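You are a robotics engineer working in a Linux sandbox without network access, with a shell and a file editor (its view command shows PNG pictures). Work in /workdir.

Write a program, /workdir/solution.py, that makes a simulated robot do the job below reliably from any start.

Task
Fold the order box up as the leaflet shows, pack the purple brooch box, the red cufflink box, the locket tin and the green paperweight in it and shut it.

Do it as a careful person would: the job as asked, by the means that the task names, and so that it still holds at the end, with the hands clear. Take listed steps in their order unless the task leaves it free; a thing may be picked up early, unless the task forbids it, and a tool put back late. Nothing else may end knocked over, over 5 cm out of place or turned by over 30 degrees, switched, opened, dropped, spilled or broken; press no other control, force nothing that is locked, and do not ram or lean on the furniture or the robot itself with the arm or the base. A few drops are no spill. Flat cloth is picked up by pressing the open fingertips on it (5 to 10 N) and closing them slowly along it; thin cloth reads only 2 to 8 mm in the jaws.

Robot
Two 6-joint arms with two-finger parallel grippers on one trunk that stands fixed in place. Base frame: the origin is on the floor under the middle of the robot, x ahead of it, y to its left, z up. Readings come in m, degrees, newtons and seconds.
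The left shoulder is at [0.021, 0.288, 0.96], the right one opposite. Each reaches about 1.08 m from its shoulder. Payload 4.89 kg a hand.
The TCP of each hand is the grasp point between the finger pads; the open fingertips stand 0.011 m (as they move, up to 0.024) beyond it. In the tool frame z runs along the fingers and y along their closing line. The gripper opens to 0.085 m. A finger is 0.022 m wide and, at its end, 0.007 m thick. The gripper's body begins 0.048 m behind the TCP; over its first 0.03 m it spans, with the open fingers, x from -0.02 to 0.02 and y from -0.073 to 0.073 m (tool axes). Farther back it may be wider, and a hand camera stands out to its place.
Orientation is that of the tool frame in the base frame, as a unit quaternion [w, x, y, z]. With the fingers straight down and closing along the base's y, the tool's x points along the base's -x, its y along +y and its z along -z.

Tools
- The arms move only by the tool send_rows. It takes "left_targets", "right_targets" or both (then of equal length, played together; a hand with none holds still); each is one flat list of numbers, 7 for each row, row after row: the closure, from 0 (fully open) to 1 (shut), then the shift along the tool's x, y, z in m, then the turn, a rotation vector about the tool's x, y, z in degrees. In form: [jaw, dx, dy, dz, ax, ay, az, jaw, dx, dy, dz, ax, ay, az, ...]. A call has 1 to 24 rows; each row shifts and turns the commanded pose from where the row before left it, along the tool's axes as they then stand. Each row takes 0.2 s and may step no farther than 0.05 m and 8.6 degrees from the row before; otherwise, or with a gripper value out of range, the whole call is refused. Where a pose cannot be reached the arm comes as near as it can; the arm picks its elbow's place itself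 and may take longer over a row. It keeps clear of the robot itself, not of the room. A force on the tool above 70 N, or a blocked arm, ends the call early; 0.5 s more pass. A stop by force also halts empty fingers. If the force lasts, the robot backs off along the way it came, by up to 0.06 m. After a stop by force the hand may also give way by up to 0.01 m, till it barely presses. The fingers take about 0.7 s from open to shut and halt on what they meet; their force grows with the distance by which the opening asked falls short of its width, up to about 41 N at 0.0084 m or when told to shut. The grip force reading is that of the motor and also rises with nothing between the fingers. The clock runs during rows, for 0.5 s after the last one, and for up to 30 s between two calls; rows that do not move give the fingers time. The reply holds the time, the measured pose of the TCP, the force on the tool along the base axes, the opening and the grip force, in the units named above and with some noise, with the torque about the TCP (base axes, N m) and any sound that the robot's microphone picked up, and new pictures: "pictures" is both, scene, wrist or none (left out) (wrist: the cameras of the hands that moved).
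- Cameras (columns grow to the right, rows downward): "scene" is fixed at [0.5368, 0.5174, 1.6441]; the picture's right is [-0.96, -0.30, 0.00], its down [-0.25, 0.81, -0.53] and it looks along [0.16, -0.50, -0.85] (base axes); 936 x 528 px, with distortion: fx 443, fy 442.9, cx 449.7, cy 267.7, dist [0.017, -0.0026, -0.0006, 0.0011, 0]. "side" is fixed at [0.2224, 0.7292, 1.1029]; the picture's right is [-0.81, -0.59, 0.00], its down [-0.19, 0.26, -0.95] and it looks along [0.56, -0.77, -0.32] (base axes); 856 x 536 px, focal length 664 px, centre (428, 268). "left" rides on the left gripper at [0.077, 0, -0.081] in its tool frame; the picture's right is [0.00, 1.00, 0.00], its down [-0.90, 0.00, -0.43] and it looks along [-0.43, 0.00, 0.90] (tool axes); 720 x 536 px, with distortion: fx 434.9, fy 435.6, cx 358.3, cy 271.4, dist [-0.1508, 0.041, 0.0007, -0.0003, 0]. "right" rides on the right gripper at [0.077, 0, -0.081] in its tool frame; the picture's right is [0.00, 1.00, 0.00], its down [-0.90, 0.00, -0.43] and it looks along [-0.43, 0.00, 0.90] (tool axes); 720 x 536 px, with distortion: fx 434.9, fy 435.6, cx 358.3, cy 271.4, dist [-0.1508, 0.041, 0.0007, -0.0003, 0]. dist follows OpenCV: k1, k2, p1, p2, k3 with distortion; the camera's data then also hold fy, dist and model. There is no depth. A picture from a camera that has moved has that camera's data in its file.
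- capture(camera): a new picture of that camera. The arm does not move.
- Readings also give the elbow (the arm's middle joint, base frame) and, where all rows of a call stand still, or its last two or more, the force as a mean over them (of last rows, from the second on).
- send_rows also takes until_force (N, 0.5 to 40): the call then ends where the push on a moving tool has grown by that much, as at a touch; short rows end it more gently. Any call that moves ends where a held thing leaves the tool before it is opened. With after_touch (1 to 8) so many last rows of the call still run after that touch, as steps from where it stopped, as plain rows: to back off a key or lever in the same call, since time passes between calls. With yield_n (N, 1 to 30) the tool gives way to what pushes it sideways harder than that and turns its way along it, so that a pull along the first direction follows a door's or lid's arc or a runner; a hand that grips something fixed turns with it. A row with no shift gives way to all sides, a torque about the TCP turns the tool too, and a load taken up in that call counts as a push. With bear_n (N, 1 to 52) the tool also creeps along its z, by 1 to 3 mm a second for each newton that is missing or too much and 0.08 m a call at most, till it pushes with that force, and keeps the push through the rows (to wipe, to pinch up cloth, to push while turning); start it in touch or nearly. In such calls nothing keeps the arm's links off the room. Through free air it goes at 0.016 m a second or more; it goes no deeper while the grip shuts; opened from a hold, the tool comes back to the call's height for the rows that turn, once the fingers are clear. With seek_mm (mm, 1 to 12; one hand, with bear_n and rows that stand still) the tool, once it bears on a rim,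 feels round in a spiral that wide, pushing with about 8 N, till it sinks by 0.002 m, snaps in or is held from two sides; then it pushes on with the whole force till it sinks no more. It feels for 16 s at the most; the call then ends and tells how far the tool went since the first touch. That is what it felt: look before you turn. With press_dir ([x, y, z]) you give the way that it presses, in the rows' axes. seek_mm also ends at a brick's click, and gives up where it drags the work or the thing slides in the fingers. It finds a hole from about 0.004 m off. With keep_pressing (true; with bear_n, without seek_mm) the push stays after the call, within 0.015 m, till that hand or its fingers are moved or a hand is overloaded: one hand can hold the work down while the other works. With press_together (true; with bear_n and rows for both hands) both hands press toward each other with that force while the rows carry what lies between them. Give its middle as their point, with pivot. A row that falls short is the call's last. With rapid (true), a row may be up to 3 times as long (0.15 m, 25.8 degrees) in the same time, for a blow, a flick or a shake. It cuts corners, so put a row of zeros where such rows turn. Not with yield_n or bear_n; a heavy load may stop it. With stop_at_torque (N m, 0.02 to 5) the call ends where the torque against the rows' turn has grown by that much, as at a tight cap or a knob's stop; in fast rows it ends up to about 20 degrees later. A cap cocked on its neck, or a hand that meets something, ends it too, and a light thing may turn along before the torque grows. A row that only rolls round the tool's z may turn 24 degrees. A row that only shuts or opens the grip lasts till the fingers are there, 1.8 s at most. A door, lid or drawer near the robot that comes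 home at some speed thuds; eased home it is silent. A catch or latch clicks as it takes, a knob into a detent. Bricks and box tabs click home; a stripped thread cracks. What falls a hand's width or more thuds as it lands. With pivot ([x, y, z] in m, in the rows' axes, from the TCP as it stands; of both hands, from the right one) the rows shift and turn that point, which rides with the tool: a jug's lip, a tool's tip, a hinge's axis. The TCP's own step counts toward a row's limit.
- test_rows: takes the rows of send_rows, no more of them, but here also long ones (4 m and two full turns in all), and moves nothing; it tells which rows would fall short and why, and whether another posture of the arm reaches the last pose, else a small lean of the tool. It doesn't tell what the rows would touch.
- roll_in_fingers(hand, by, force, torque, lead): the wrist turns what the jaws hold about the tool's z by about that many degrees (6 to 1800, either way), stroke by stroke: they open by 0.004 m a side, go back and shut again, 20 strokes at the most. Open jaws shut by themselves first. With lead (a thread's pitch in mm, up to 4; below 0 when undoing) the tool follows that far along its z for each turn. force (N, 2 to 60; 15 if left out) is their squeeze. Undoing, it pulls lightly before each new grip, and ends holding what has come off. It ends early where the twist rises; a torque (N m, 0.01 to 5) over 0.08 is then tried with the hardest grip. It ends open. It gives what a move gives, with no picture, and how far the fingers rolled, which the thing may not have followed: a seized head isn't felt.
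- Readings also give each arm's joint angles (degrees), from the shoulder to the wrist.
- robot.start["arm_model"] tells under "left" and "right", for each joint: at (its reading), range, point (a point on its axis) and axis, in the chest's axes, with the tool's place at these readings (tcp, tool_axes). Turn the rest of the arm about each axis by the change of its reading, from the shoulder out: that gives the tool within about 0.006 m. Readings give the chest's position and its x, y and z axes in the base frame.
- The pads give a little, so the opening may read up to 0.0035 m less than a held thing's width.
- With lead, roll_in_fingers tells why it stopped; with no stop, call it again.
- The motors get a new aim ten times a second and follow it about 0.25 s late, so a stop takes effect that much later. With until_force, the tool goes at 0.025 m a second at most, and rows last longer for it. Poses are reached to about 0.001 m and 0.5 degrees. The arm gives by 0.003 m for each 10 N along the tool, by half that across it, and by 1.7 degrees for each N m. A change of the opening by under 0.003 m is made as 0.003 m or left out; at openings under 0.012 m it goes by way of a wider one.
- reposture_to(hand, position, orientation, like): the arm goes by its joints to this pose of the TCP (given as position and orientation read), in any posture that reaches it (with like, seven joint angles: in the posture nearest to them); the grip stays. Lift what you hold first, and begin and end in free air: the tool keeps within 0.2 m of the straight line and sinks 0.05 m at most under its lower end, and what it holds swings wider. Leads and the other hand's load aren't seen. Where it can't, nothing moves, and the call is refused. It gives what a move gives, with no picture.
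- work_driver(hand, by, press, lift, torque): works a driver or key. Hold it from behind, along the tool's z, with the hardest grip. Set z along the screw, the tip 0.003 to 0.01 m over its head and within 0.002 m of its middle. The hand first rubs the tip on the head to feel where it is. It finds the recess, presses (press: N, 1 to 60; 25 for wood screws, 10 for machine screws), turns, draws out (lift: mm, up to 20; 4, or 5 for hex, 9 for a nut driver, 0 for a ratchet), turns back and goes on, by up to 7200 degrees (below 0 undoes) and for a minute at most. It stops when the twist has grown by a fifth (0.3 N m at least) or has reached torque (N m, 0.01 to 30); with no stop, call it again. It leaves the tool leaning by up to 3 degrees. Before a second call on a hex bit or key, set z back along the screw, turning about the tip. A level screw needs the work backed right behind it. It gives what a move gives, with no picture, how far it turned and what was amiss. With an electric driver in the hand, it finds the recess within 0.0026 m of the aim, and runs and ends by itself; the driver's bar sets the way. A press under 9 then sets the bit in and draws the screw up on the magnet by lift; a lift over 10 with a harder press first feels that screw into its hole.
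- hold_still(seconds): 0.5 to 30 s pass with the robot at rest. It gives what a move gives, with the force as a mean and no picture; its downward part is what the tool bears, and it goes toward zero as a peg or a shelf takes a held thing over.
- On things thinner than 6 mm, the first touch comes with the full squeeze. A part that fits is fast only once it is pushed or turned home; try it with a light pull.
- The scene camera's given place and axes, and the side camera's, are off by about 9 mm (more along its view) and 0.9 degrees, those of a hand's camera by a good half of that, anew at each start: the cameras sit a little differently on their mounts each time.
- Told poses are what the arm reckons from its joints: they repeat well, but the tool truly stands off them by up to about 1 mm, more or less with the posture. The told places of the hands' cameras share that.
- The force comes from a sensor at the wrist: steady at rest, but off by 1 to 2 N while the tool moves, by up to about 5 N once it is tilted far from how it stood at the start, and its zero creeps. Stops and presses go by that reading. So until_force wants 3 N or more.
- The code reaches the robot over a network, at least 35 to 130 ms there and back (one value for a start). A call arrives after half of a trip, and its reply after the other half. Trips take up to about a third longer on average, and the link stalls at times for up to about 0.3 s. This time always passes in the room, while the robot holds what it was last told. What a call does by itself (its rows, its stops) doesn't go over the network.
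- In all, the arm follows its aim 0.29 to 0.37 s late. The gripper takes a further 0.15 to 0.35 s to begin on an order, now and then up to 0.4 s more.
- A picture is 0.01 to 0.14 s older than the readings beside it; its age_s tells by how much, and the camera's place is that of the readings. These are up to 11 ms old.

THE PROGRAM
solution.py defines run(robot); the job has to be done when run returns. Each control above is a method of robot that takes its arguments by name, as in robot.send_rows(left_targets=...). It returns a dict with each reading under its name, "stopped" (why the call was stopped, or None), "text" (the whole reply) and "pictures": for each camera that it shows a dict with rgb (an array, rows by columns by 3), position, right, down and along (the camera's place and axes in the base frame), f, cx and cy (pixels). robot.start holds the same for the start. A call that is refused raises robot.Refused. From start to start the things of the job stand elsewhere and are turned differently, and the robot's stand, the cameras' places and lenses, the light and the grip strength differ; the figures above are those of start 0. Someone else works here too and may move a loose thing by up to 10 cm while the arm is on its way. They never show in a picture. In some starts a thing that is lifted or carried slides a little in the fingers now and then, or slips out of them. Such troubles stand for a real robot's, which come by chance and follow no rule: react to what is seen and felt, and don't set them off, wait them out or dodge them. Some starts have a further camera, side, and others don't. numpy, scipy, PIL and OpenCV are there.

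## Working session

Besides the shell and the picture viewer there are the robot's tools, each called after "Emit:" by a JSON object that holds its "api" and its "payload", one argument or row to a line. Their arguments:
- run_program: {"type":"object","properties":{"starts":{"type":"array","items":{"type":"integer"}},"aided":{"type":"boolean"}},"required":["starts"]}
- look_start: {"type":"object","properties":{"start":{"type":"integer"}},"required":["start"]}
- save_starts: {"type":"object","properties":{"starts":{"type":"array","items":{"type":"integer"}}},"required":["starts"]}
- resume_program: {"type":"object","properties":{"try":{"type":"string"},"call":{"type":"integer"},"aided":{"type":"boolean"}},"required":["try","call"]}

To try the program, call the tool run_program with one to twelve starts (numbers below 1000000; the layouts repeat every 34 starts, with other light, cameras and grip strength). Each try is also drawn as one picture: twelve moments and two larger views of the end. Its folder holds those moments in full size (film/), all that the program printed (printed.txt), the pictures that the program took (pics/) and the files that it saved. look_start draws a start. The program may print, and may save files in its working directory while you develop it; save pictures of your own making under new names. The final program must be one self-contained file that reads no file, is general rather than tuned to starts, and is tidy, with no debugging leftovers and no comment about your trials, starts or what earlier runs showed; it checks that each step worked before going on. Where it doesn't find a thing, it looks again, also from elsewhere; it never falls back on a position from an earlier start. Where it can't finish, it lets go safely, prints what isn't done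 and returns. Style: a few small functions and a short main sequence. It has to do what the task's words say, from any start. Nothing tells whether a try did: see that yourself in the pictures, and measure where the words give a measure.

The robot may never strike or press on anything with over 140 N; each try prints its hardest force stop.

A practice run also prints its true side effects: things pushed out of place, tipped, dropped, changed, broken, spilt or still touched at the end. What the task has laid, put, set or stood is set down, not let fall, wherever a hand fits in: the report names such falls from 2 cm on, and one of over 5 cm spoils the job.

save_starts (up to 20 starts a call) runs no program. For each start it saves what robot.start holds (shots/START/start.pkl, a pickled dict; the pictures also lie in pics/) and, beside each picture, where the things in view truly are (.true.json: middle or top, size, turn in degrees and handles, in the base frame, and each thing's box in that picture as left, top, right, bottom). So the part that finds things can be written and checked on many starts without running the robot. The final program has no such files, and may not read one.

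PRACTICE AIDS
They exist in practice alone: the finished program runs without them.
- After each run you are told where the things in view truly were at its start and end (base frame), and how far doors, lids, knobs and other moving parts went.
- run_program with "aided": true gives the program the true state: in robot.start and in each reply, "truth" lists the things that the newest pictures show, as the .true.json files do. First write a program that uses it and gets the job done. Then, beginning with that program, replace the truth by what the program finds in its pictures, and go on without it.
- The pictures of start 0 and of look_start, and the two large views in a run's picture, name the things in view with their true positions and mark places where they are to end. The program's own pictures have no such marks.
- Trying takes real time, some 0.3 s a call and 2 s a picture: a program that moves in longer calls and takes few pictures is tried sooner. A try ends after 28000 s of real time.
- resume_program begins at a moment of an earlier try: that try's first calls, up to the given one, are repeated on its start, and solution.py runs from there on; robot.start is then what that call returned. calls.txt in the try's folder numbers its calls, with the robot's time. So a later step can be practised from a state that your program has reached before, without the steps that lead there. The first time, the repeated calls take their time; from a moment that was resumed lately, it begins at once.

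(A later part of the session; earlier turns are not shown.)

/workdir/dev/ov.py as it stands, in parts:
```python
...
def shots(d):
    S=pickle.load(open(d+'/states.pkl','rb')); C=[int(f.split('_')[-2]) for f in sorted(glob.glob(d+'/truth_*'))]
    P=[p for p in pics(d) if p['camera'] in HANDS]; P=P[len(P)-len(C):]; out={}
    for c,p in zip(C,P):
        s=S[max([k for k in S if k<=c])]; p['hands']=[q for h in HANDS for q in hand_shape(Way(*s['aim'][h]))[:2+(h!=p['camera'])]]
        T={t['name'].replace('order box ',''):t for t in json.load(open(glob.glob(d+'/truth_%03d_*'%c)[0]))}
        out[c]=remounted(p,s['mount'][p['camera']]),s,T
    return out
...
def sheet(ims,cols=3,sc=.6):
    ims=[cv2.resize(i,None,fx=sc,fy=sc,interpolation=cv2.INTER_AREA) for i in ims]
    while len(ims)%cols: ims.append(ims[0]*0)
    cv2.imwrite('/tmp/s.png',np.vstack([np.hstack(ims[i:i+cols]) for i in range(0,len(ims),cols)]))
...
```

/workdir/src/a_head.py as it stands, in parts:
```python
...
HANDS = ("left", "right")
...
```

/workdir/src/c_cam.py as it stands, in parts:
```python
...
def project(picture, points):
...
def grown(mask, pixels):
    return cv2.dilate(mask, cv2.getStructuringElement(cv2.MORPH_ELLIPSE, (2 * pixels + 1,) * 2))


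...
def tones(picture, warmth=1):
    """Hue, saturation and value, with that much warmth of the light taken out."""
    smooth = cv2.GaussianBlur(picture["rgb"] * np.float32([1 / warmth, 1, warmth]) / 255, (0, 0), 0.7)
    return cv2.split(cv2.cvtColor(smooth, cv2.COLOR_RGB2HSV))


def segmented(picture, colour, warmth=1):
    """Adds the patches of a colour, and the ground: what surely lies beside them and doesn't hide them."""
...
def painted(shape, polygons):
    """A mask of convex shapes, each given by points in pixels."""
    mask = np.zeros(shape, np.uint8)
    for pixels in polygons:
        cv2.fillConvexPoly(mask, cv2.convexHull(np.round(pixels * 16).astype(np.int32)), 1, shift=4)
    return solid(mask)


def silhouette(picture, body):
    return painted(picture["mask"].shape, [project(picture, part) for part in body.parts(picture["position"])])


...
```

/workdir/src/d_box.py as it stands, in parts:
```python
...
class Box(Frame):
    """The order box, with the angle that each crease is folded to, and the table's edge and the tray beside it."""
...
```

Emit:
{"api": "run_program", "payload": {
  "starts": [68,70,80,90],
  "aided": true
}}

```text
start 68: the program ran to its end; ended at 610 s after 207 calls; force stops 0; side effects: none; picture: runs/043_start68/film.png
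truly, at the start (base frame, m): order box middle [0.765, 0.091, 0.741], turned 8.0 degrees; purple brooch box middle [0.797, -0.193, 0.762], turned -19.0 degrees; order box inside top [0.765, 0.093, 0.743], turned 8.0 degrees; red cufflink box middle [0.845, -0.311, 0.762], turned -29.0 degrees; locket tin middle [0.88, -0.229, 0.761], turned -23.0 degrees; green paperweight middle [0.762, -0.276, 0.762], turned -23.0 degrees; order box left back ear middle [0.631, 0.184, 0.741], turned to 0.0 degrees (shut 90.0, open 0.0); order box left side middle [0.647, 0.074, 0.741], turned to 0.0 degrees (shut 90.0, open 0.0); order box left lid wing middle [0.625, 0.294, 0.741], turned to 0.0 degrees (shut 90.0, open 0.0); order box left front ear middle [0.663, -0.037, 0.741], turned to -0.0 degrees (shut 90.0, open 0.0); order box back wall middle [0.749, 0.201, 0.741], turned to -0.0 degrees (shut 90.0, open 0.0); order box lid middle [0.734, 0.306, 0.741], turned to 0.0 degrees (shut 90.0, open 0.0); order box front wall middle [0.781, -0.019, 0.741], turned to -0.0 degrees (shut 90.0, open 0.0); order box wall top middle [0.785, -0.047, 0.741], turned to -0.0 degrees (shut 90.0, open 0.0); order box inner wall middle [0.789, -0.074, 0.741], turned to -0.0 degrees (shut 90.0, open 0.0); order box lid flap middle [0.719, 0.407, 0.741], turned to 0.0 degrees (shut 90.0, open 0.0)
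truly, at the end (base frame, m): order box middle [0.784, 0.031, 0.742], turned 1.0 degrees; purple brooch box middle [0.797, -0.193, 0.762], turned -19.0 degrees; order box inside top [0.783, 0.032, 0.743], turned 1.0 degrees; red cufflink box middle [0.845, -0.311, 0.762], turned -29.0 degrees; locket tin middle [0.88, -0.229, 0.761], turned -23.0 degrees; green paperweight middle [0.762, -0.276, 0.762], turned -23.0 degrees; brown project board middle [0.821, -0.252, 0.746], turned -23.0 degrees; order box wall top middle [0.785, -0.053, 0.791], turned to 85.6 degrees (shut 90.0, open 0.0); order box front wall middle [0.785, -0.056, 0.766], turned to 89.4 degrees (shut 90.0, open 0.0); order box inner wall middle [0.785, -0.049, 0.767], turned to 93.5 degrees (shut 90.0, open 0.0); order box left front ear middle [0.72, -0.054, 0.766], turned to 89.6 degrees (shut 90.0, open 0.0); order box right front ear middle [0.85, -0.052, 0.765], turned to 89.6 degrees (shut 90.0, open 0.0); order box right lid wing middle [0.867, 0.253, 0.76], turned to 97.9 degrees (shut 90.0, open 0.0); order box left lid wing middle [0.693, 0.25, 0.76], turned to 98.9 degrees (shut 90.0, open 0.0); order box lid middle [0.78, 0.248, 0.741], turned to 0.0 degrees (shut 90.0, open 0.0); order box lid flap middle [0.778, 0.338, 0.76], turned to 65.0 degrees (shut 90.0, open 0.0)
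truly, parts that move: order box left back ear turns from 90 (shut) to 0 (open) degrees: 0 at the start, -67.1 to 165.1 on the way, 93 at the end; order box left side turns from 90 (shut) to 0 (open) degrees: 0 at the start, 0 to 157.3 on the way, 90.2 at the end; order box left lid wing turns from 90 (shut) to 0 (open) degrees: 0 at the start, 0 to 166 on the way, 98.9 at the end; order box left front ear turns from 90 (shut) to 0 (open) degrees: -0 at the start, -67.2 to 162.4 on the way, 89.6 at the end; order box back wall turns from 90 (shut) to 0 (open) degrees: -0 at the start, -0.2 to 0.4 on the way, 0.1 at the end; order box lid turns from 90 (shut) to 0 (open) degrees: 0 at the start, 0 to 0.3 on the way, 0 at the end; order box front wall turns from 90 (shut) to 0 (open) degrees: -0 at the start, -0.4 to 90.5 on the way, 89.4 at the end; order box wall top turns from 90 (shut) to 0 (open) degrees: -0 at the start, -0.5 to 98.4 on the way, 85.6 at the end
the back wall does not stay up

start 70: the program ran to its end; ended at 561 s after 198 calls; force stops 0; side effects: none; picture: runs/043_start70/film.png
truly, at the start (base frame, m): order box middle [0.798, 0.184, 0.741], turned 36.0 degrees; purple brooch box middle [0.911, -0.248, 0.762], turned 162.0 degrees; order box inside top [0.797, 0.185, 0.743], turned 36.0 degrees; red cufflink box middle [0.861, -0.131, 0.762], turned 152.0 degrees; locket tin middle [0.828, -0.215, 0.761], turned 158.0 degrees; green paperweight middle [0.945, -0.165, 0.762], turned 158.0 degrees; order box left back ear middle [0.637, 0.203, 0.741], turned to 0.0 degrees (shut 90.0, open 0.0); order box left lid wing middle [0.58, 0.297, 0.741], turned to 0.0 degrees (shut 90.0, open 0.0); order box left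 side middle [0.702, 0.113, 0.741], turned to 0.0 degrees (shut 90.0, open 0.0); order box back wall middle [0.733, 0.274, 0.741], turned to -0.0 degrees (shut 90.0, open 0.0); order box lid middle [0.67, 0.359, 0.741], turned to -0.0 degrees (shut 90.0, open 0.0); order box left front ear middle [0.769, 0.023, 0.741], turned to -0.0 degrees (shut 90.0, open 0.0); order box lid flap middle [0.61, 0.441, 0.741], turned to 0.0 degrees (shut 90.0, open 0.0); order box front wall middle [0.864, 0.094, 0.741], turned to -0.0 degrees (shut 90.0, open 0.0); brown project board middle [0.886, -0.19, 0.746], turned 158.0 degrees; order box right back ear middle [0.829, 0.344, 0.741], turned to 0.0 degrees (shut 90.0, open 0.0)
truly, at the end (base frame, m): order box middle [0.744, 0.04, 0.742], turned 0.0 degrees; purple brooch box middle [0.911, -0.248, 0.762], turned 162.0 degrees; order box inside top [0.744, 0.042, 0.743], turned 0.0 degrees; red cufflink box middle [0.861, -0.131, 0.762], turned 152.0 degrees; locket tin middle [0.828, -0.215, 0.761], turned 158.0 degrees; green paperweight middle [0.945, -0.165, 0.762], turned 158.0 degrees; order box lid flap middle [0.743, 0.223, 0.91], turned to 55.4 degrees (shut 90.0, open 0.0); order box wall top middle [0.744, -0.043, 0.791], turned to 85.0 degrees (shut 90.0, open 0.0); order box left front ear middle [0.679, -0.044, 0.765], turned to 89.6 degrees (shut 90.0, open 0.0); order box front wall middle [0.744, -0.047, 0.766], turned to 89.4 degrees (shut 90.0, open 0.0); order box left lid wing middle [0.655, 0.188, 0.828], turned to 97.9 degrees (shut 90.0, open 0.0); brown project board middle [0.886, -0.19, 0.746], turned 158.0 degrees; order box inner wall middle [0.744, -0.039, 0.767], turned to 94.2 degrees (shut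 90.0, open 0.0); order box right lid wing middle [0.83, 0.189, 0.828], turned to 97.2 degrees (shut 90.0, open 0.0); order box lid middle [0.743, 0.205, 0.818], turned to 69.1 degrees (shut 90.0, open 0.0); order box left side middle [0.65, 0.04, 0.766], turned to 91.3 degrees (shut 90.0, open 0.0)
truly, parts that move: order box left back ear turns from 90 (shut) to 0 (open) degrees: 0 at the start, -63.1 to 163.2 on the way, 95.6 at the end; order box left lid wing turns from 90 (shut) to 0 (open) degrees: 0 at the start, -0.2 to 164.2 on the way, 97.9 at the end; order box left side turns from 90 (shut) to 0 (open) degrees: 0 at the start, 0 to 156.1 on the way, 91.3 at the end; order box back wall turns from 90 (shut) to 0 (open) degrees: -0 at the start, -0.4 to 5.3 on the way, -0 at the end; order box lid turns from 90 (shut) to 0 (open) degrees: -0 at the start, -0.1 to 126.2 on the way, 69.1 at the end; order box left front ear turns from 90 (shut) to 0 (open) degrees: -0 at the start, -63.2 to 159.2 on the way, 89.6 at the end; order box lid flap turns from 90 (shut) to 0 (open) degrees: 0 at the start, 0 to 101 on the way, 55.4 at the end; order box front wall turns from 90 (shut) to 0 (open) degrees: -0 at the start, -0.3 to 90.5 on the way, 89.4 at the end
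the box does not look as it should

start 80: the program ran to its end; ended at 575 s after 196 calls; force stops 0; side effects: none; picture: runs/043_start80/film.png
truly, at the start (base frame, m): order box middle [0.831, 0.214, 0.741], turned -7.0 degrees; purple brooch box middle [0.806, -0.21, 0.762], turned -136.0 degrees; order box inside top [0.831, 0.216, 0.743], turned -7.0 degrees; red cufflink box middle [0.679, -0.197, 0.762], turned -146.0 degrees; locket tin middle [0.737, -0.267, 0.761], turned -140.0 degrees; green paperweight middle [0.749, -0.14, 0.762], turned -140.0 degrees; order box left side middle [0.712, 0.229, 0.741], turned to 0.0 degrees (shut 90.0, open 0.0); order box left front ear middle [0.699, 0.118, 0.741], turned to -0.0 degrees (shut 90.0, open 0.0); order box left back ear middle [0.726, 0.339, 0.741], turned to 0.0 degrees (shut 90.0, open 0.0); brown project board middle [0.743, -0.203, 0.746], turned -140.0 degrees; order box front wall middle [0.817, 0.104, 0.741], turned to -0.0 degrees (shut 90.0, open 0.0); order box wall top middle [0.813, 0.076, 0.741], turned to -0.0 degrees (shut 90.0, open 0.0); order box left lid wing middle [0.75, 0.447, 0.741], turned to 0.0 degrees (shut 90.0, open 0.0); order box back wall middle [0.844, 0.325, 0.741], turned to -0.0 degrees (shut 90.0, open 0.0); order box inner wall middle [0.81, 0.049, 0.741], turned to -0.0 degrees (shut 90.0, open 0.0); order box lid middle [0.858, 0.43, 0.741], turned to 0.0 degrees (shut 90.0, open 0.0)
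truly, at the end (base frame, m): order box middle [0.695, 0.133, 0.741], turned 0.0 degrees; purple brooch box middle [0.806, -0.21, 0.762], turned -136.0 degrees; order box inside top [0.695, 0.135, 0.743], turned 0.0 degrees; red cufflink box middle [0.679, -0.197, 0.762], turned -146.0 degrees; locket tin middle [0.737, -0.267, 0.761], turned -140.0 degrees; green paperweight middle [0.749, -0.14, 0.762], turned -140.0 degrees; order box wall top middle [0.695, 0.05, 0.791], turned to 85.1 degrees (shut 90.0, open 0.0); order box front wall middle [0.695, 0.047, 0.766], turned to 89.4 degrees (shut 90.0, open 0.0); order box inner wall middle [0.695, 0.054, 0.767], turned to 94.0 degrees (shut 90.0, open 0.0); brown project board middle [0.743, -0.203, 0.746], turned -140.0 degrees; order box right front ear middle [0.76, 0.05, 0.766], turned to 89.6 degrees (shut 90.0, open 0.0); order box left front ear middle [0.63, 0.05, 0.765], turned to 89.6 degrees (shut 90.0, open 0.0); order box right lid wing middle [0.782, 0.354, 0.76], turned to 96.5 degrees (shut 90.0, open 0.0); order box left lid wing middle [0.606, 0.354, 0.76], turned to 95.3 degrees (shut 90.0, open 0.0); order box lid middle [0.694, 0.351, 0.741], turned to -0.0 degrees (shut 90.0, open 0.0); order box lid flap middle [0.694, 0.44, 0.76], turned to 65.1 degrees (shut 90.0, open 0.0)
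truly, parts that move: order box left side turns from 90 (shut) to 0 (open) degrees: 0 at the start, 0 to 155.2 on the way, 91.3 at the end; order box left front ear turns from 90 (shut) to 0 (open) degrees: -0 at the start, -60.6 to 158.6 on the way, 89.6 at the end; order box left back ear turns from 90 (shut) to 0 (open) degrees: 0 at the start, -60.6 to 163.7 on the way, 92.3 at the end; order box front wall turns from 90 (shut) to 0 (open) degrees: -0 at the start, -0.4 to 90.5 on the way, 89.4 at the end; order box wall top turns from 90 (shut) to 0 (open) degrees: -0 at the start, -0.5 to 98.6 on the way, 85.1 at the end; order box left lid wing turns from 90 (shut) to 0 (open) degrees: 0 at the start, -0.1 to 160.3 on the way, 95.3 at the end; order box back wall turns from 90 (shut) to 0 (open) degrees: -0 at the start, -0.2 to 0.4 on the way, 0.1 at the end; order box inner wall turns from 90 (shut) to 0 (open) degrees: -0 at the start, -0 to 109.1 on the way, 94 at the end
the back wall does not stay up

start 90: the program ran to its end; ended at 744 s after 278 calls; force stops 0; side effects: none; picture: runs/043_start90/film.png
truly, at the start (base frame, m): order box middle [0.799, 0.35, 0.741], turned -33.0 degrees; purple brooch box middle [0.773, 0.024, 0.762], turned -2.0 degrees; order box inside top [0.8, 0.352, 0.743], turned -33.0 degrees; red cufflink box middle [0.852, -0.075, 0.762], turned -12.0 degrees; locket tin middle [0.862, 0.014, 0.761], turned -6.0 degrees; green paperweight middle [0.763, -0.065, 0.762], turned -6.0 degrees; order box left side middle [0.699, 0.415, 0.741], turned to 0.0 degrees (shut 90.0, open 0.0); order box left front ear middle [0.638, 0.321, 0.741], turned to -0.0 degrees (shut 90.0, open 0.0);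 order box left back ear middle [0.759, 0.508, 0.741], turned to 0.0 degrees (shut 90.0, open 0.0); order box front wall middle [0.739, 0.257, 0.741], turned to -0.0 degrees (shut 90.0, open 0.0); order box wall top middle [0.724, 0.234, 0.741], turned to -0.0 degrees (shut 90.0, open 0.0); order box back wall middle [0.86, 0.444, 0.741], turned to -0.0 degrees (shut 90.0, open 0.0); order box inner wall middle [0.709, 0.211, 0.741], turned to -0.0 degrees (shut 90.0, open 0.0); order box right side middle [0.899, 0.286, 0.741], turned to 0.0 degrees (shut 90.0, open 0.0); order box left lid wing middle [0.827, 0.595, 0.741], turned to 0.0 degrees (shut 90.0, open 0.0); order box right front ear middle [0.838, 0.191, 0.741], turned to -0.0 degrees (shut 90.0, open 0.0)
truly, at the end (base frame, m): order box middle [0.683, 0.185, 0.741], turned 1.0 degrees; purple brooch box middle [0.649, 0.219, 0.753], turned 1.0 degrees; order box inside top [0.683, 0.186, 0.743], turned 1.0 degrees; red cufflink box middle [0.651, 0.156, 0.753], turned 91.0 degrees; locket tin middle [0.717, 0.158, 0.752], turned 10.0 degrees; green paperweight middle [0.715, 0.22, 0.753], turned 13.0 degrees; order box left lid wing middle [0.595, 0.188, 0.771], turned to 95.6 degrees (shut 90.0, open 0.0); order box left side middle [0.589, 0.184, 0.766], turned to 91.3 degrees (shut 90.0, open 0.0); order box left back ear middle [0.615, 0.267, 0.765], turned to 89.7 degrees (shut 90.0, open 0.0); order box left front ear middle [0.619, 0.101, 0.765], turned to 89.6 degrees (shut 90.0, open 0.0); order box lid middle [0.683, 0.192, 0.79], turned to 92.9 degrees (shut 90.0, open 0.0); order box wall top middle [0.684, 0.101, 0.791], turned to 85.5 degrees (shut 90.0, open 0.0); order box lid flap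 middle [0.684, 0.11, 0.769], turned to 86.8 degrees (shut 90.0, open 0.0); order box inner wall middle [0.684, 0.105, 0.767], turned to 93.6 degrees (shut 90.0, open 0.0); order box back wall middle [0.682, 0.272, 0.766], turned to 87.5 degrees (shut 90.0, open 0.0); order box front wall middle [0.684, 0.098, 0.766], turned to 89.4 degrees (shut 90.0, open 0.0)
truly, parts that move: order box left side turns from 90 (shut) to 0 (open) degrees: 0 at the start, 0 to 155.8 on the way, 91.3 at the end; order box left front ear turns from 90 (shut) to 0 (open) degrees: -0 at the start, -62.2 to 160.1 on the way, 89.6 at the end; order box left back ear turns from 90 (shut) to 0 (open) degrees: 0 at the start, -62.2 to 163.5 on the way, 89.7 at the end; order box front wall turns from 90 (shut) to 0 (open) degrees: -0 at the start, -0.3 to 90.5 on the way, 89.4 at the end; order box wall top turns from 90 (shut) to 0 (open) degrees: -0 at the start, -0.3 to 98.3 on the way, 85.5 at the end; order box back wall turns from 90 (shut) to 0 (open) degrees: -0 at the start, -0.4 to 90.6 on the way, 87.5 at the end; order box inner wall turns from 90 (shut) to 0 (open) degrees: -0 at the start, -0 to 109.3 on the way, 93.6 at the end; order box right side turns from 90 (shut) to 0 (open) degrees: 0 at the start, 0 to 155.8 on the way, 91.3 at the end
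```

```bash
cd /workdir; for s in 68 70 80; do echo == $s; sed -E 's/ +/ /g; s/\[ /[/g; s/ \]/]/g' runs/043_start$s/log.txt | sed -n '/fla=[0-9.]* |/,$p' | head -14 | cut -c1-200; done;  dev/lg 'SURVEY|BODY|LID|PACKED|SHUT|TROUBLE|LETGO|stopped|BOX.* (fold|square|close_f|shut|placed)' 95 043 | sed 's/|.*//' | cut -c1-90 | grep -v "pick r"
```

```text
== 68
 BOX #177 fold 785.9 30.5 0.4 mv 0.6 mis 0.009 fla=49.7 | err [0.3 0.2] 0.1 fbe=86.6 fs=91.3 fw=98.0 fla=51.5 inn=93.1 nbe=93.2 ns=90.3 nw=99.0
 482.9 #178 raise_back l tip [1.4 358.7 118.8] err [1.4 -0. 0.5] a0.2 F [0.7 -0.7 -0.7] g0.0 
 482.9 #178 raise_back r tip [-0.1 -83.6 80.] err [-0.1 -0.1 0.1] a0.2 F [-0.3 0.7 0.4] g29.6 
 485.8 #179 raise_back r tip [-0.1 -83.4 21.6] err [-0. -0. -0.1] a0.1 F [0.4 0.7 0.3] g9.6 
 499.6 #182 raise_back l tip [-1.1 92.1 61.3] err [-1.1 0.6 0.4] a0.3 F [0.7 -0.1 0.] g0.0 
 512.5 #184 raise_back l tip [-0.7 351.2 226.1] err [-0.6 0.9 -0.2] a0.2 F [0.2 -0.2 -0.7] g0.0 
 516.0 #185 raise_back r tip [0.1 -219.8 110.3] err [0.1 0.3 0.2] a0.2 F [0.1 0.4 -0.1] g60.4 
 521.4 #186 look l tip [-1.3 197.9 238.6] err [-1.2 0.3 0.9] a0.4 F [0.9 -0.3 -0.4] g85.0 
 BOX #187 fold_back 784.7 31.5 0.7 mv 2.3 mis 0.008 bac=1.6 | err [-0.3 1.5] 0.7 ffe=89.6 fw=98.0 fla=59.2 fro=89.4 inn=93.3 nfe=89.6 nw=98.9 rim=85.9
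 527.0 #188 raise_back l tip [0.7 358.2 117.2] err [0.7 -0.6 -1.] a0.2 F [0.5 -0.8 -0.4] g0.0 
 527.0 #188 raise_back r tip [-0.2 -83.1 80.3] err [-0.3 0.3 0.3] a0.1 F [0.7 0.4 0.6] g30.4 
 529.8 #189 raise_back r tip [0.2 -83.4 22.] err [0.2 0.1 0.3] a0.2 F [0.6 0.7 0.4] g9.6 
 543.6 #192 raise_back l tip [-1.7 91.7 61.7] err [-1.6 0.1 0.9] a0.4 F [0.8 -0.3 -0.2] g0.0 
 556.5 #194 raise_back l tip [-0.3 351.2 227.3] err [-0.3 0.9 1.] a0.1 F [0.1 -0.8 -0.6] g0.0 
== 70
 BOX #176 fold 744.2 41.3 0.1 mv 1.2 mis 0.001 fla=49.3 | err [-0.1 0.5] -0.2 fbe=91.3 fs=90.3 fw=97.2 fla=51.0 inn=94.0 nbe=92.3 ns=91.4 nw=97.8
 495.0 #178 raise_back l tip [-1.4 358.2 119.5] err [-1.5 -0.5 1.2] a0.2 F [-0.2 -0.6 0.3] g0.0 
 495.0 #178 raise_back r tip [0.6 -83.5 80.2] err [0.7 -0.1 0.2] a0.4 F [-0.4 0.1 -1.] g30.4 
 497.9 #179 raise_back r tip [0.1 -83.7 22.4] err [0.2 -0.3 0.7] a0.5 F [-0.5 0.8 -0.6] g9.6 
 511.9 #182 raise_back l tip [0.4 91.7 61.9] err [0.5 0.2 1.] a0.2 F [-0.8 1.4 2.1] g0.0 
 524.9 #184 raise_back l tip [0.9 350.2 226.9] err [0.9 -0.1 0.6] a0.3 F [-0.7 -0.6 0.6] g0.0 
 528.8 #185 raise_back r tip [0.3 -220.4 110.7] err [0.3 -0.3 0.6] a0.2 F [-0.4 0.5 -1.4] g60.3 
 534.2 #186 look l tip [0.7 197.4 238.1] err [0.7 -0.2 0.3] a0.2 F [0.1 -0.6 0.5] g85.0 
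 BOX #187 fold_back 744.1 41.3 0.2 mv 0.4 mis 0.093 bac=60.3 | err [0.1 1.3] 0.2 ffe=89.6 fw=97.2 fla=55.4 fro=89.4 inn=94.2 lid=69.1 nfe=89.6 nw=97.9 rim=85.0
 BOX #187 fold_back 744.6 -60.9 0.3 mv 6.3 mis 0.134 bac=21.9 | err [0.6 -100.9] 0.3 ffe=89.6 fw=97.2 fla=55.4 fro=89.4 inn=94.2 lid=69.1 nfe=89.6 nw=97.9 rim=85.0
 537.8 #188 look r tip [-124.5 -371.2 200.5] err [0.2 -0. 0.5] a0.4 F [-0.2 1.1 -1.3] g0.0 
 541.2 #189 find l tip [-22.2 60.6 388.9] err [0.1 -0.3 1.] a0.2 F [0.1 -0.8 -0.3] g85.0 
 THING #190 find teal 745.9 40.7 0.2 | true [744. 40. 2.] 0.0 0
 546.9 #191 look l tip [0.2 196.8 238.7] err [0.3 -0.8 0.9] a0.4 F [-0.6 -1.1 0.9] g85.0 
== 80
 BOX #166 fold 695.5 134.7 0.1 mv 1.2 mis 0.002 fla=50.1 | err [-0.3 0.4] -0.1 fbe=90.4 fs=90.9 fw=96.6 fla=52.4 inn=93.7 nbe=92.5 ns=91.4 nw=95.4
 448.6 #167 raise_back l tip [-0.3 358.8 118.5] err [-0.3 0.2 0.2] a0.4 F [-0.5 1.7 1.8] g0.0 
 448.6 #167 raise_back r tip [0.4 -83.3 79.9] err [0.3 0.1 -0.1] a0.1 F [-0.3 1.1 0.5] g30.0 
 451.4 #168 raise_back r tip [0.5 -83.6 21.5] err [0.6 -0.1 -0.2] a0.3 F [-0.7 0.7 0.5] g9.7 
 465.1 #171 raise_back l tip [-1.3 90.6 62.8] err [-1.2 -0.8 1.9] a0.4 F [0.2 2.5 1.8] g0.0 
 478.0 #173 raise_back l tip [-0.6 350.4 227.3] err [-0.5 0. 1.1] a0.2 F [-0.4 1.2 1.3] g0.0 
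 481.7 #174 raise_back r tip [0.6 -220. 109.9] err [0.7 -0.1 -0.2] a0.3 F [-0.2 0.1 0.4] g60.5 
 487.0 #175 look l tip [-1. 196.5 239.7] err [-0.9 -1. 2.] a0.3 F [-0.2 2.6 2.3] g84.8 
 BOX #176 fold_back 695.9 134.5 0.0 mv 0.6 mis 0.001 bac=1.0 | err [0.9 0.5] 0.0 ffe=89.6 fw=96.6 fla=60.9 fro=89.4 inn=93.9 nfe=89.6 nw=95.4 rim=85.2
 492.6 #177 raise_back l tip [1.2 358.3 118.7] err [1.3 -0.3 0.4] a0.6 F [-0.5 1.9 1.7] g0.0 
 492.6 #177 raise_back r tip [-0.2 -82.9 79.8] err [-0.2 0.6 -0.2] a0.3 F [-0.3 -0.1 0.6] g30.5 
 495.5 #178 raise_back r tip [0.7 -83.1 21.7] err [0.8 0.4 -0.] a0.3 F [-0.2 0.7 0.7] g9.7 
 509.3 #181 raise_back l tip [-1.6 91.8 60.5] err [-1.5 0.3 -0.3] a0.5 F [-0.2 2.3 1.7] g0.0 
 522.1 #183 raise_back l tip [-0.5 350.9 225.9] err [-0.5 0.6 -0.4] a0.2 F [-0.3 1.2 1.1] g0.0 
043_start68
SURVEY 765.1 91.2 8.6 edge 685 tray -128 
 BOX #30 fold 766.8 92.1 7.8 mv 4.8 mis 0.011 ns=910.7 
 BOX #38 placed 733.4 195.3 0.2 mv 2.3 mis 0.022 
 BOX #50 fold 733.4 196.3 0.8 mv 3.0 mis 0.031 fs=903.9 
 BOX #50 fold 733.2 196.3 0.7 mv 6.5 mis 0.036 fs=889.3 
 BOX #55 fold 733.8 196.0 0.8 mv 2.8 mis 0.022 fs=91.5 
 BOX #66 fold 734.4 196.2 0.9 mv 12.2 mis 0.021 fbe=96.7 fs=81.8 
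 BOX #79 fold 734.1 195.5 0.9 mv 0.4 mis 0.006 ns=82.1 nbe=106.5 
 BOX #92 fold 733.3 196.1 0.9 mv 0.6 mis 0.008 fs=78.8 ffe=84.1 
 BOX #104 fold 733.2 195.7 0.9 mv 0.3 mis 0.012 nfe=91.1 ns=81.1 
 BOX #109 square_sides 733.7 196.0 1.0 mv 0.7 mis 0.011 ns=90.3 fs=92.1 
 BOX #131 close_front 734.6 194.6 0.9 mv 1.9 mis 0.004 fro=86.8 
BODY 131
 BOX #138 placed 785.0 30.7 0.3 mv 1.5 mis 0.006 
 BOX #150 fold 786.9 29.8 0.2 mv 1.2 mis 0.008 nw=101.0 
 BOX #163 fold 783.3 30.0 0.2 mv 1.6 mis 0.007 fw=100.1 
 BOX #177 fold 785.9 30.5 0.4 mv 0.6 mis 0.009 fla=49.7 
 BOX #187 fold_back 784.7 31.5 0.7 mv 2.3 mis 0.008 bac=1.6 
 BOX #197 fold_back 783.9 31.9 1.1 mv 1.9 mis 0.007 bac=1.4 
 BOX #207 fold_back 783.7 32.4 1.3 mv 1.1 mis 0.008 bac=1.1 
TROUBLE the back wall does not stay up ['run', 'fold_lid', 'fold_back']
043_start70
SURVEY 799.5 184.1 36.3 edge 635 tray -65 
 BOX #21 placed 755.1 137.7 35.6 mv 12.6 mis 0.002 
 BOX #33 fold 757.6 139.3 34.9 mv 4.5 mis 0.004 ns=92.7 
 BOX #41 placed 735.8 194.5 -0.0 mv 0.6 mis 0.006 
 BOX #53 fold 734.7 195.5 0.1 mv 1.7 mis 0.006 fs=90.6 
 BOX #65 fold 735.7 195.5 0.3 mv 1.2 mis 0.005 fs=80.5 fbe=93.7 
 BOX #78 fold 736.3 195.3 0.3 mv 1.2 mis 0.001 ns=82.4 nbe=96.4 
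 BOX #91 fold 736.4 194.9 0.5 mv 0.7 mis 0.002 ffe=88.6 fs=78.3 
 BOX #103 fold 736.7 195.1 0.5 mv 0.6 mis 0.002 ns=79.9 nfe=89.7 
 BOX #108 square_sides 736.8 195.4 0.5 mv 0.4 mis 0.001 ns=92.1 fs=90.4 
 BOX #130 close_front 738.2 194.9 0.3 mv 1.9 mis 0.001 fro=87.6 
BODY 130
 BOX #137 placed 744.8 40.2 0.2 mv 1.2 mis 0.002 
 BOX #149 fold 744.7 39.7 -0.0 mv 0.8 mis 0.002 nw=98.5 
 BOX #162 fold 743.3 40.3 0.1 mv 1.1 mis 0.004 fw=97.4 
 BOX #176 fold 744.2 41.3 0.1 mv 1.2 mis 0.001 fla=49.3 
 BOX #187 fold_back 744.1 41.3 0.2 mv 0.4 mis 0.093 bac=60.3 
 BOX #187 fold_back 744.6 -60.9 0.3 mv 6.3 mis 0.134 bac=21.9 
 BOX #192 fold_back 744.3 41.2 0.2 mv 1.7 mis 0.088 bac=60.3 
 BOX #192 fold_back 744.8 -61.6 0.2 mv 2.1 mis 0.133 bac=21.4 
 BOX #196 fold_back 744.1 41.3 0.3 mv 2.1 mis 0.089 bac=60.3 
 BOX #196 fold_back 744.7 -60.6 0.4 mv 3.0 mis 0.133 bac=21.9 
TROUBLE the box does not look as it should ['run', 'fold_lid', 'fold_back', 'look']
043_start80
SURVEY 831.1 214.5 -7.1 edge 583 tray -69 
 BOX #29 fold 834.4 213.9 -7.8 mv 5.2 mis 0.003 ns=92.7 
 BOX #37 placed 693.4 134.2 -0.1 mv 1.0 mis 0.005 
 BOX #49 fold 693.2 135.1 0.1 mv 1.4 mis 0.007 fs=90.9 
 BOX #61 fold 693.4 135.2 0.1 mv 0.2 mis 0.004 fbe=95.5 fs=80.2 
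 BOX #74 fold 694.0 134.8 0.0 mv 1.0 mis 0.003 nbe=100.9 ns=81.9 
 BOX #87 fold 694.6 133.5 0.1 mv 0.6 mis 0.003 ffe=89.1 fs=79.1 
 BOX #99 fold 694.0 133.5 0.1 mv 0.4 mis 0.003 ns=79.6 nfe=89.4 
 BOX #104 square_sides 694.6 133.3 0.1 mv 0.6 mis 0.002 ns=91.9 fs=91.1 
 BOX #127 close_front 696.1 132.6 -0.0 mv 2.0 mis 0.002 fro=87.0 
BODY 127
 BOX #140 fold 696.7 132.7 -0.2 mv 1.1 mis 0.003 nw=96.2 
 BOX #153 fold 695.0 133.2 0.1 mv 1.8 mis 0.002 fw=96.7 
 BOX #166 fold 695.5 134.7 0.1 mv 1.2 mis 0.002 fla=50.1 
 BOX #176 fold_back 695.9 134.5 0.0 mv 0.6 mis 0.001 bac=1.0 
 BOX #186 fold_back 695.5 134.3 0.1 mv 0.6 mis 0.002 bac=1.1 
 BOX #196 fold_back 695.6 134.4 0.1 mv 0.2 mis 0.006 bac=0.9 
TROUBLE the back wall does not stay up ['run', 'fold_lid', 'fold_back']
043_start90
SURVEY 799.7 350.0 -32.6 edge 631 tray 80 
 BOX #21 placed 761.2 330.1 -33.2 mv 9.9 mis 0.001 
 BOX #33 fold 763.4 329.4 -34.1 mv 4.6 mis 0.003 ns=92.6 
 BOX #40 placed 681.9 284.2 0.4 mv 1.8 mis 0.005 
 BOX #52 fold 681.4 285.7 0.5 mv 2.0 mis 0.005 fs=90.9 
 BOX #64 fold 682.2 285.7 0.6 mv 0.7 mis 0.004 fbe=92.4 fs=80.8 
 BOX #77 fold 682.8 285.8 0.7 mv 1.4 mis 0.003 nbe=95.6 ns=82.2 
 BOX #90 fold 682.1 285.2 0.7 mv 0.4 mis 0.003 fs=78.7 ffe=90.6 
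 BOX #102 fold 682.0 284.7 0.7 mv 0.4 mis 0.004 ns=80.3 nfe=92.2 
 BOX #107 square_sides 682.0 284.6 0.7 mv 0.1 mis 0.002 ns=92.6 fs=91.5 
 BOX #129 close_front 683.8 284.3 0.7 mv 1.9 mis 0.001 fro=88.1 
BODY 129
 BOX #136 placed 681.9 185.6 0.2 mv 1.2 mis 0.003 
 BOX #149 fold 683.7 185.5 -0.1 mv 2.4 mis 0.001 nw=9.4 
 BOX #163 fold 682.8 185.3 0.1 mv 1.3 mis 0.002 nw=96.6 
 BOX #176 fold 681.7 185.8 0.5 mv 2.2 mis 0.003 fw=97.8 
 BOX #190 fold 682.4 187.1 0.3 mv 0.8 mis 0.003 fla=50.0 
 BOX #200 fold_back 683.0 186.6 0.7 mv 1.8 mis 0.003 bac=39.4 
LID 200
 594.8 #212 put r tip [-32.3 35.2 9.4] err [-0.2 0.2 0.6] a0.3 F [-0. -0.2 0.8] g51.3 stop
PACKED 258
 BOX #278 shut 683.4 186.2 0.6 mv 1.0 mis 0.002 bac=86.7 lid=98.8 
SHUT Box(x=(683.4145031730881), y=(186.20532680153735), yaw=(0.5622314124424455), folds={'
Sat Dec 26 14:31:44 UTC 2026
```

View /workdir/runs/043_start70/film.png

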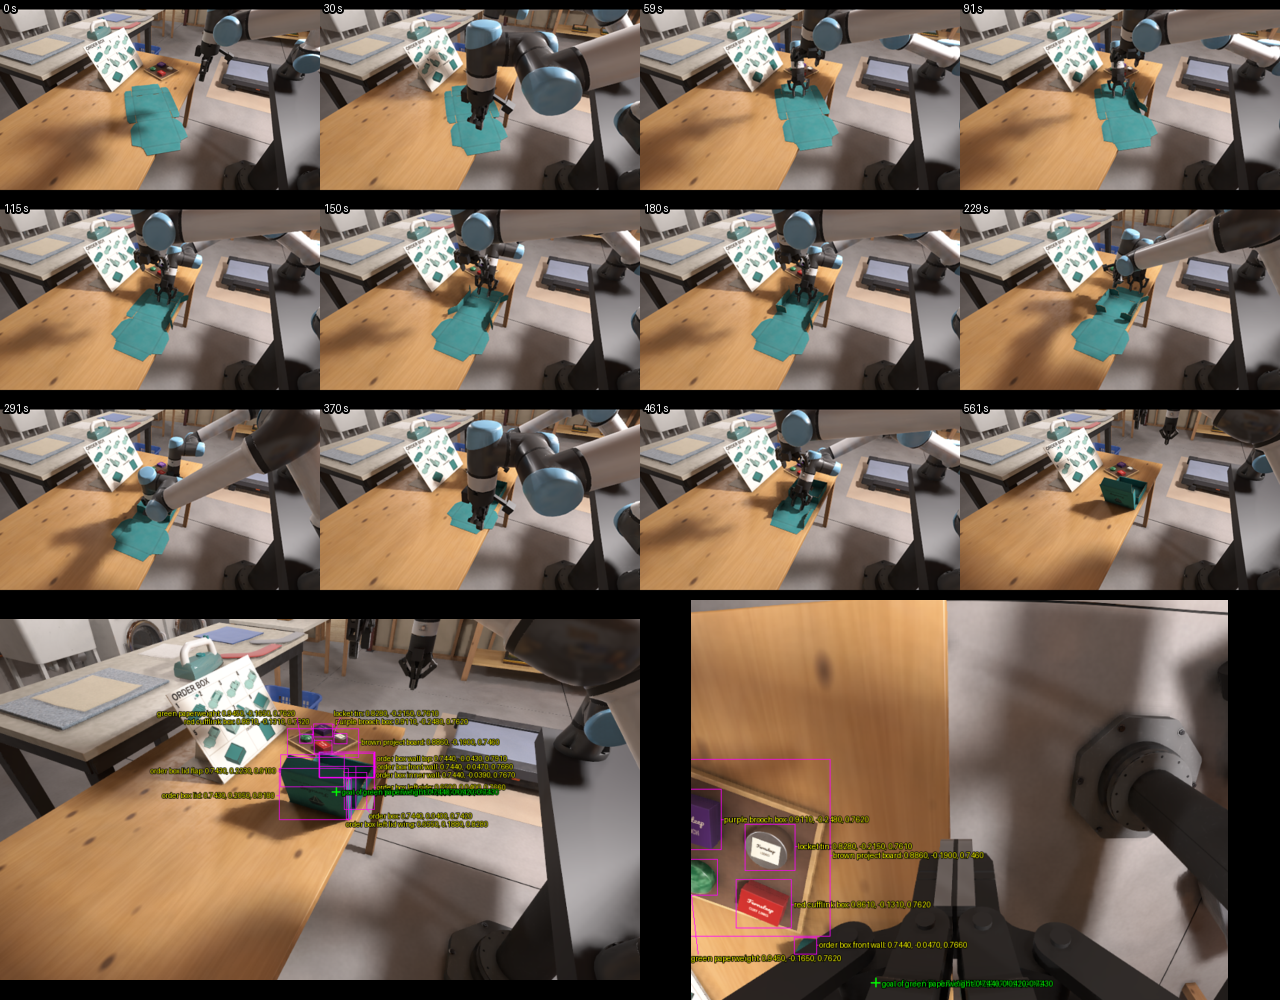

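```bash
cd /workdir; grep -h "#212 put" runs/043_start90/log.txt | cut -c1-400; grep BOX runs/043_start68/log.txt | head -12 | sed -E 's/ +/ /g' | cut -c1-150; cat > /tmp/t.py <<'E'
import sys; sys.path.insert(0,'/workdir/dev')
from ov import *
Z=shots('/workdir/runs/043_start68'); K=sorted(Z); print(K[:14])
ims=[]
for c in (K[1],K[2],30,50,55,66):
    p=Z[c][0]; q=segmented(p,'teal'); im=p['rgb'].copy()
    if c in (30,55): im[q['ground']>0]=(255,0,0); im[q['mask']>0]=(0,0,255)
    ims.append(im[:,:,::-1])
sheet(ims,3,.65)
E
python3 /tmp/t.py
```

```text
 594.8 #212 put r tip [-32.3  35.2   9.4] err [-0.2  0.2  0.6] a0.3 F [-0.  -0.2  0.8] g51.3 stopped in row 13 (right hand): the force on the tool changed by as much as was asked; the commanded pose now  
 BOX #19 pinned 763.6 92.2 8.5 mv 2.2 mis 0.004 | err [-0.8 1.1] 0.2 
 BOX #21 pinned 763.9 92.3 8.5 mv 0.5 mis 0.007 | err [-0.5 1.2] 0.3 
 BOX #30 fold 766.8 92.1 7.8 mv 4.8 mis 0.011 ns=910.7 | err [-1.2 1.5] 0.2 nbe=-36.7 nfe=-36.7 ns=93.1
 BOX #38 placed 733.4 195.3 0.2 mv 2.3 mis 0.022 | err [-0.9 1.3] 0.1 nbe=-36.7 nfe=-36.7 ns=89.7
 BOX #40 pinned 733.5 195.3 0.2 mv 0.2 mis 0.019 | err [-0.8 1.4] 0.1 nbe=-36.7 nfe=-36.7 ns=89.7
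 BOX #42 pinned 732.5 195.5 0.1 mv 1.4 mis 0.018 | err [-1.8 1.5] -0.0 nbe=-36.7 nfe=-36.7 ns=89.7
 BOX #50 fold 733.4 196.3 0.8 mv 3.0 mis 0.031 fs=903.9 | err [-0.7 1.5] 0.2 fbe=-32.5 ffe=-32.5 fs=91.9 nbe=-36.7 nfe=-36.7 ns=89.7
 BOX #50 fold 733.2 196.3 0.7 mv 6.5 mis 0.036 fs=889.3 | err [-0.9 1.5] 0.2 fbe=-32.5 ffe=-32.5 fs=91.9 nbe=-36.7 nfe=-36.7 ns=89.7
 BOX #55 fold 733.8 196.0 0.8 mv 2.8 mis 0.022 fs=91.5 | err [-0.8 1.4] 0.3 fbe=-32.5 ffe=-32.5 fs=91.9 nbe=-36.7 ns=89.7
 BOX #57 pinned 730.4 195.9 0.1 mv 5.1 mis 0.024 | err [-4.3 1.4] -0.3 fbe=-32.5 ffe=-32.5 fs=91.9 nbe=-36.7 nfe=-36.7 ns=89.7
 BOX #59 pinned 726.4 195.2 -0.7 mv 6.1 mis 0.023 | err [-8.2 0.7] -1.1 fbe=-32.5 ffe=-32.5 fs=91.9 nbe=-36.7 nfe=-36.7 ns=89.7
 BOX #66 fold 734.4 196.2 0.9 mv 12.2 mis 0.021 fbe=96.7 fs=81.8 | err [-0.3 1.4] 0.3 fbe=86.9 ffe=-32.4 fs=81.4 nbe=-36.7 nfe=-36.7 ns=89.7
[4, 6, 8, 10, 13, 15, 17, 19, 21, 30, 38, 40, 42, 50]
```

View /tmp/s.png

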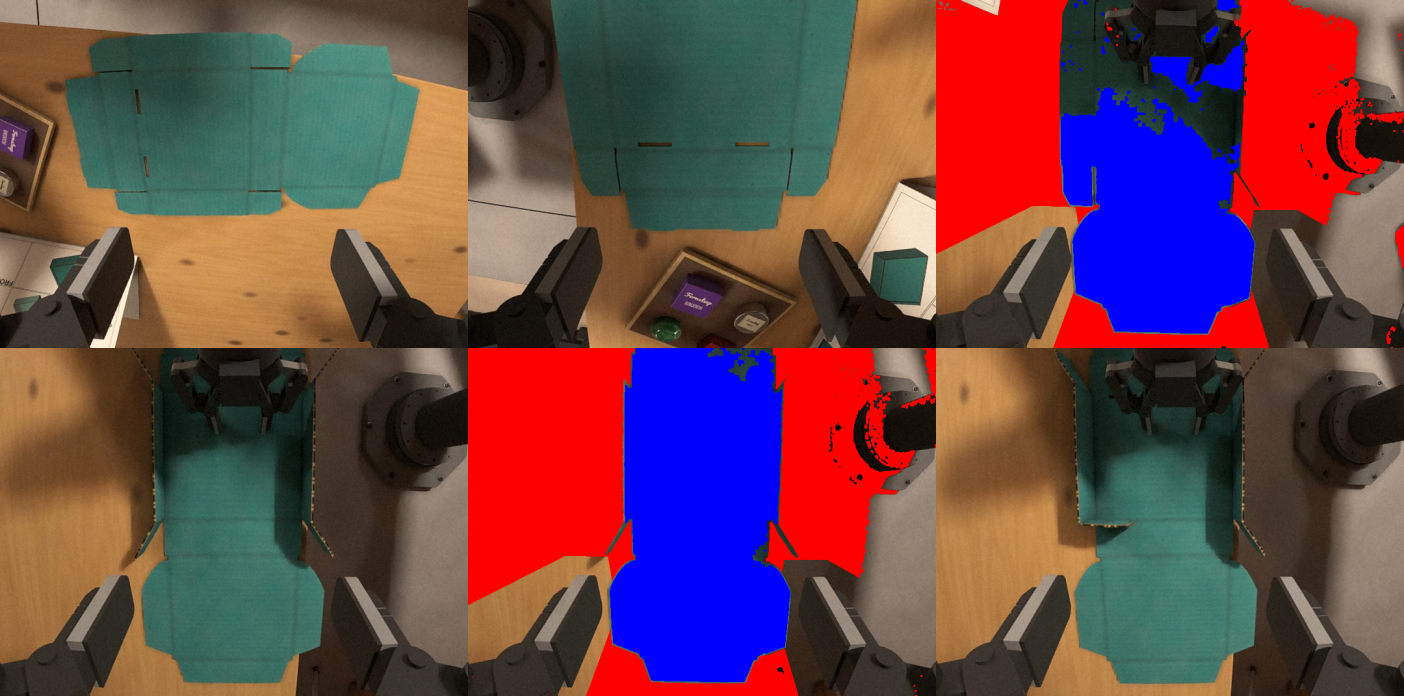

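```bash
cd /workdir; cat > /tmp/t.py <<'E'
import sys; sys.path.insert(0,'/workdir/dev')
from ov import *
REF=np.array([.5,1,1.04])
def st(p,box,g):
    q={**p,'rgb':np.float32(p['rgb']*g)}; h,s,v=tones(q); p['mask']=np.zeros(h.shape,np.uint8)
    ins=cv2.erode(silhouette(p,box),np.ones((15,15),np.uint8))&(1-grown(painted(h.shape,[project(p,x) for x in p['hands']]),25))
    return h[ins>0],s[ins>0],v[ins>0]
for d in sorted(glob.glob('/workdir/runs/043*'))+sorted(glob.glob('/workdir/runs/039_start[345]*')):
    Z=shots(d); K=sorted(Z)
    for cam in HANDS:
        P=[Z[c] for c in K if Z[c][0]['camera']==cam]
        if not P: continue
        q=segmented(P[0][0],'teal'); m=np.median(q['rgb'][q['mask']>0],0); m=m/m[1]; g=REF/m
        out=''
        if cam=='left':
          for gg in (1,g):
            S=[st(p,Box(**s['box']),gg) for p,s,T in P[6:40:4] if 'box' in s and 'tray' in s['box']]
            if S:
                h,s,v=(np.concatenate(x) for x in zip(*S)); ok=(v>.05)&(h>100)&(h<220); out+=' h %s s %s |'%(np.percentile(h[ok],[1,5,50,99]).round(),np.percentile(s[ok],[1,5,50]).round(2))
        print(d[-11:],cam[0],m.round(2),out)
E
python3 /tmp/t.py
```

```text
043_start68 l [0.55 1.   0.89]  h [146. 154. 165. 169.] s [0.38 0.41 0.46] | h [162. 171. 184. 187.] s [0.44 0.48 0.53] |
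043_start68 r [0.59 1.   0.88] 
043_start70 l [0.51 1.   1.02]  h [165. 173. 182. 185.] s [0.42 0.46 0.51] | h [168. 176. 185. 187.] s [0.43 0.48 0.53] |
043_start70 r [0.52 1.   1.01] 
043_start80 l [0.48 1.   1.03]  h [171. 177. 184. 185.] s [0.47 0.5  0.54] | h [172. 178. 185. 186.] s [0.45 0.48 0.53] |
043_start80 r [0.47 1.   1.06] 
043_start90 l [0.51 1.   0.94]  h [159. 167. 173. 175.] s [0.44 0.46 0.51] | h [169. 178. 184. 186.] s [0.46 0.49 0.53] |
043_start90 r [0.55 1.   0.93] 
039_start34 l [0.51 1.   1.03] 
039_start34 r [0.51 1.   1.03] 
039_start36 l [0.54 1.   0.96] 
039_start36 r [0.55 1.   0.95] 
039_start45 l [0.49 1.   1.01] 
039_start45 r [0.5  1.   1.04] 
039_start56 l [0.5 1.  1. ] 
039_start56 r [0.49 1.   1.03] 
```

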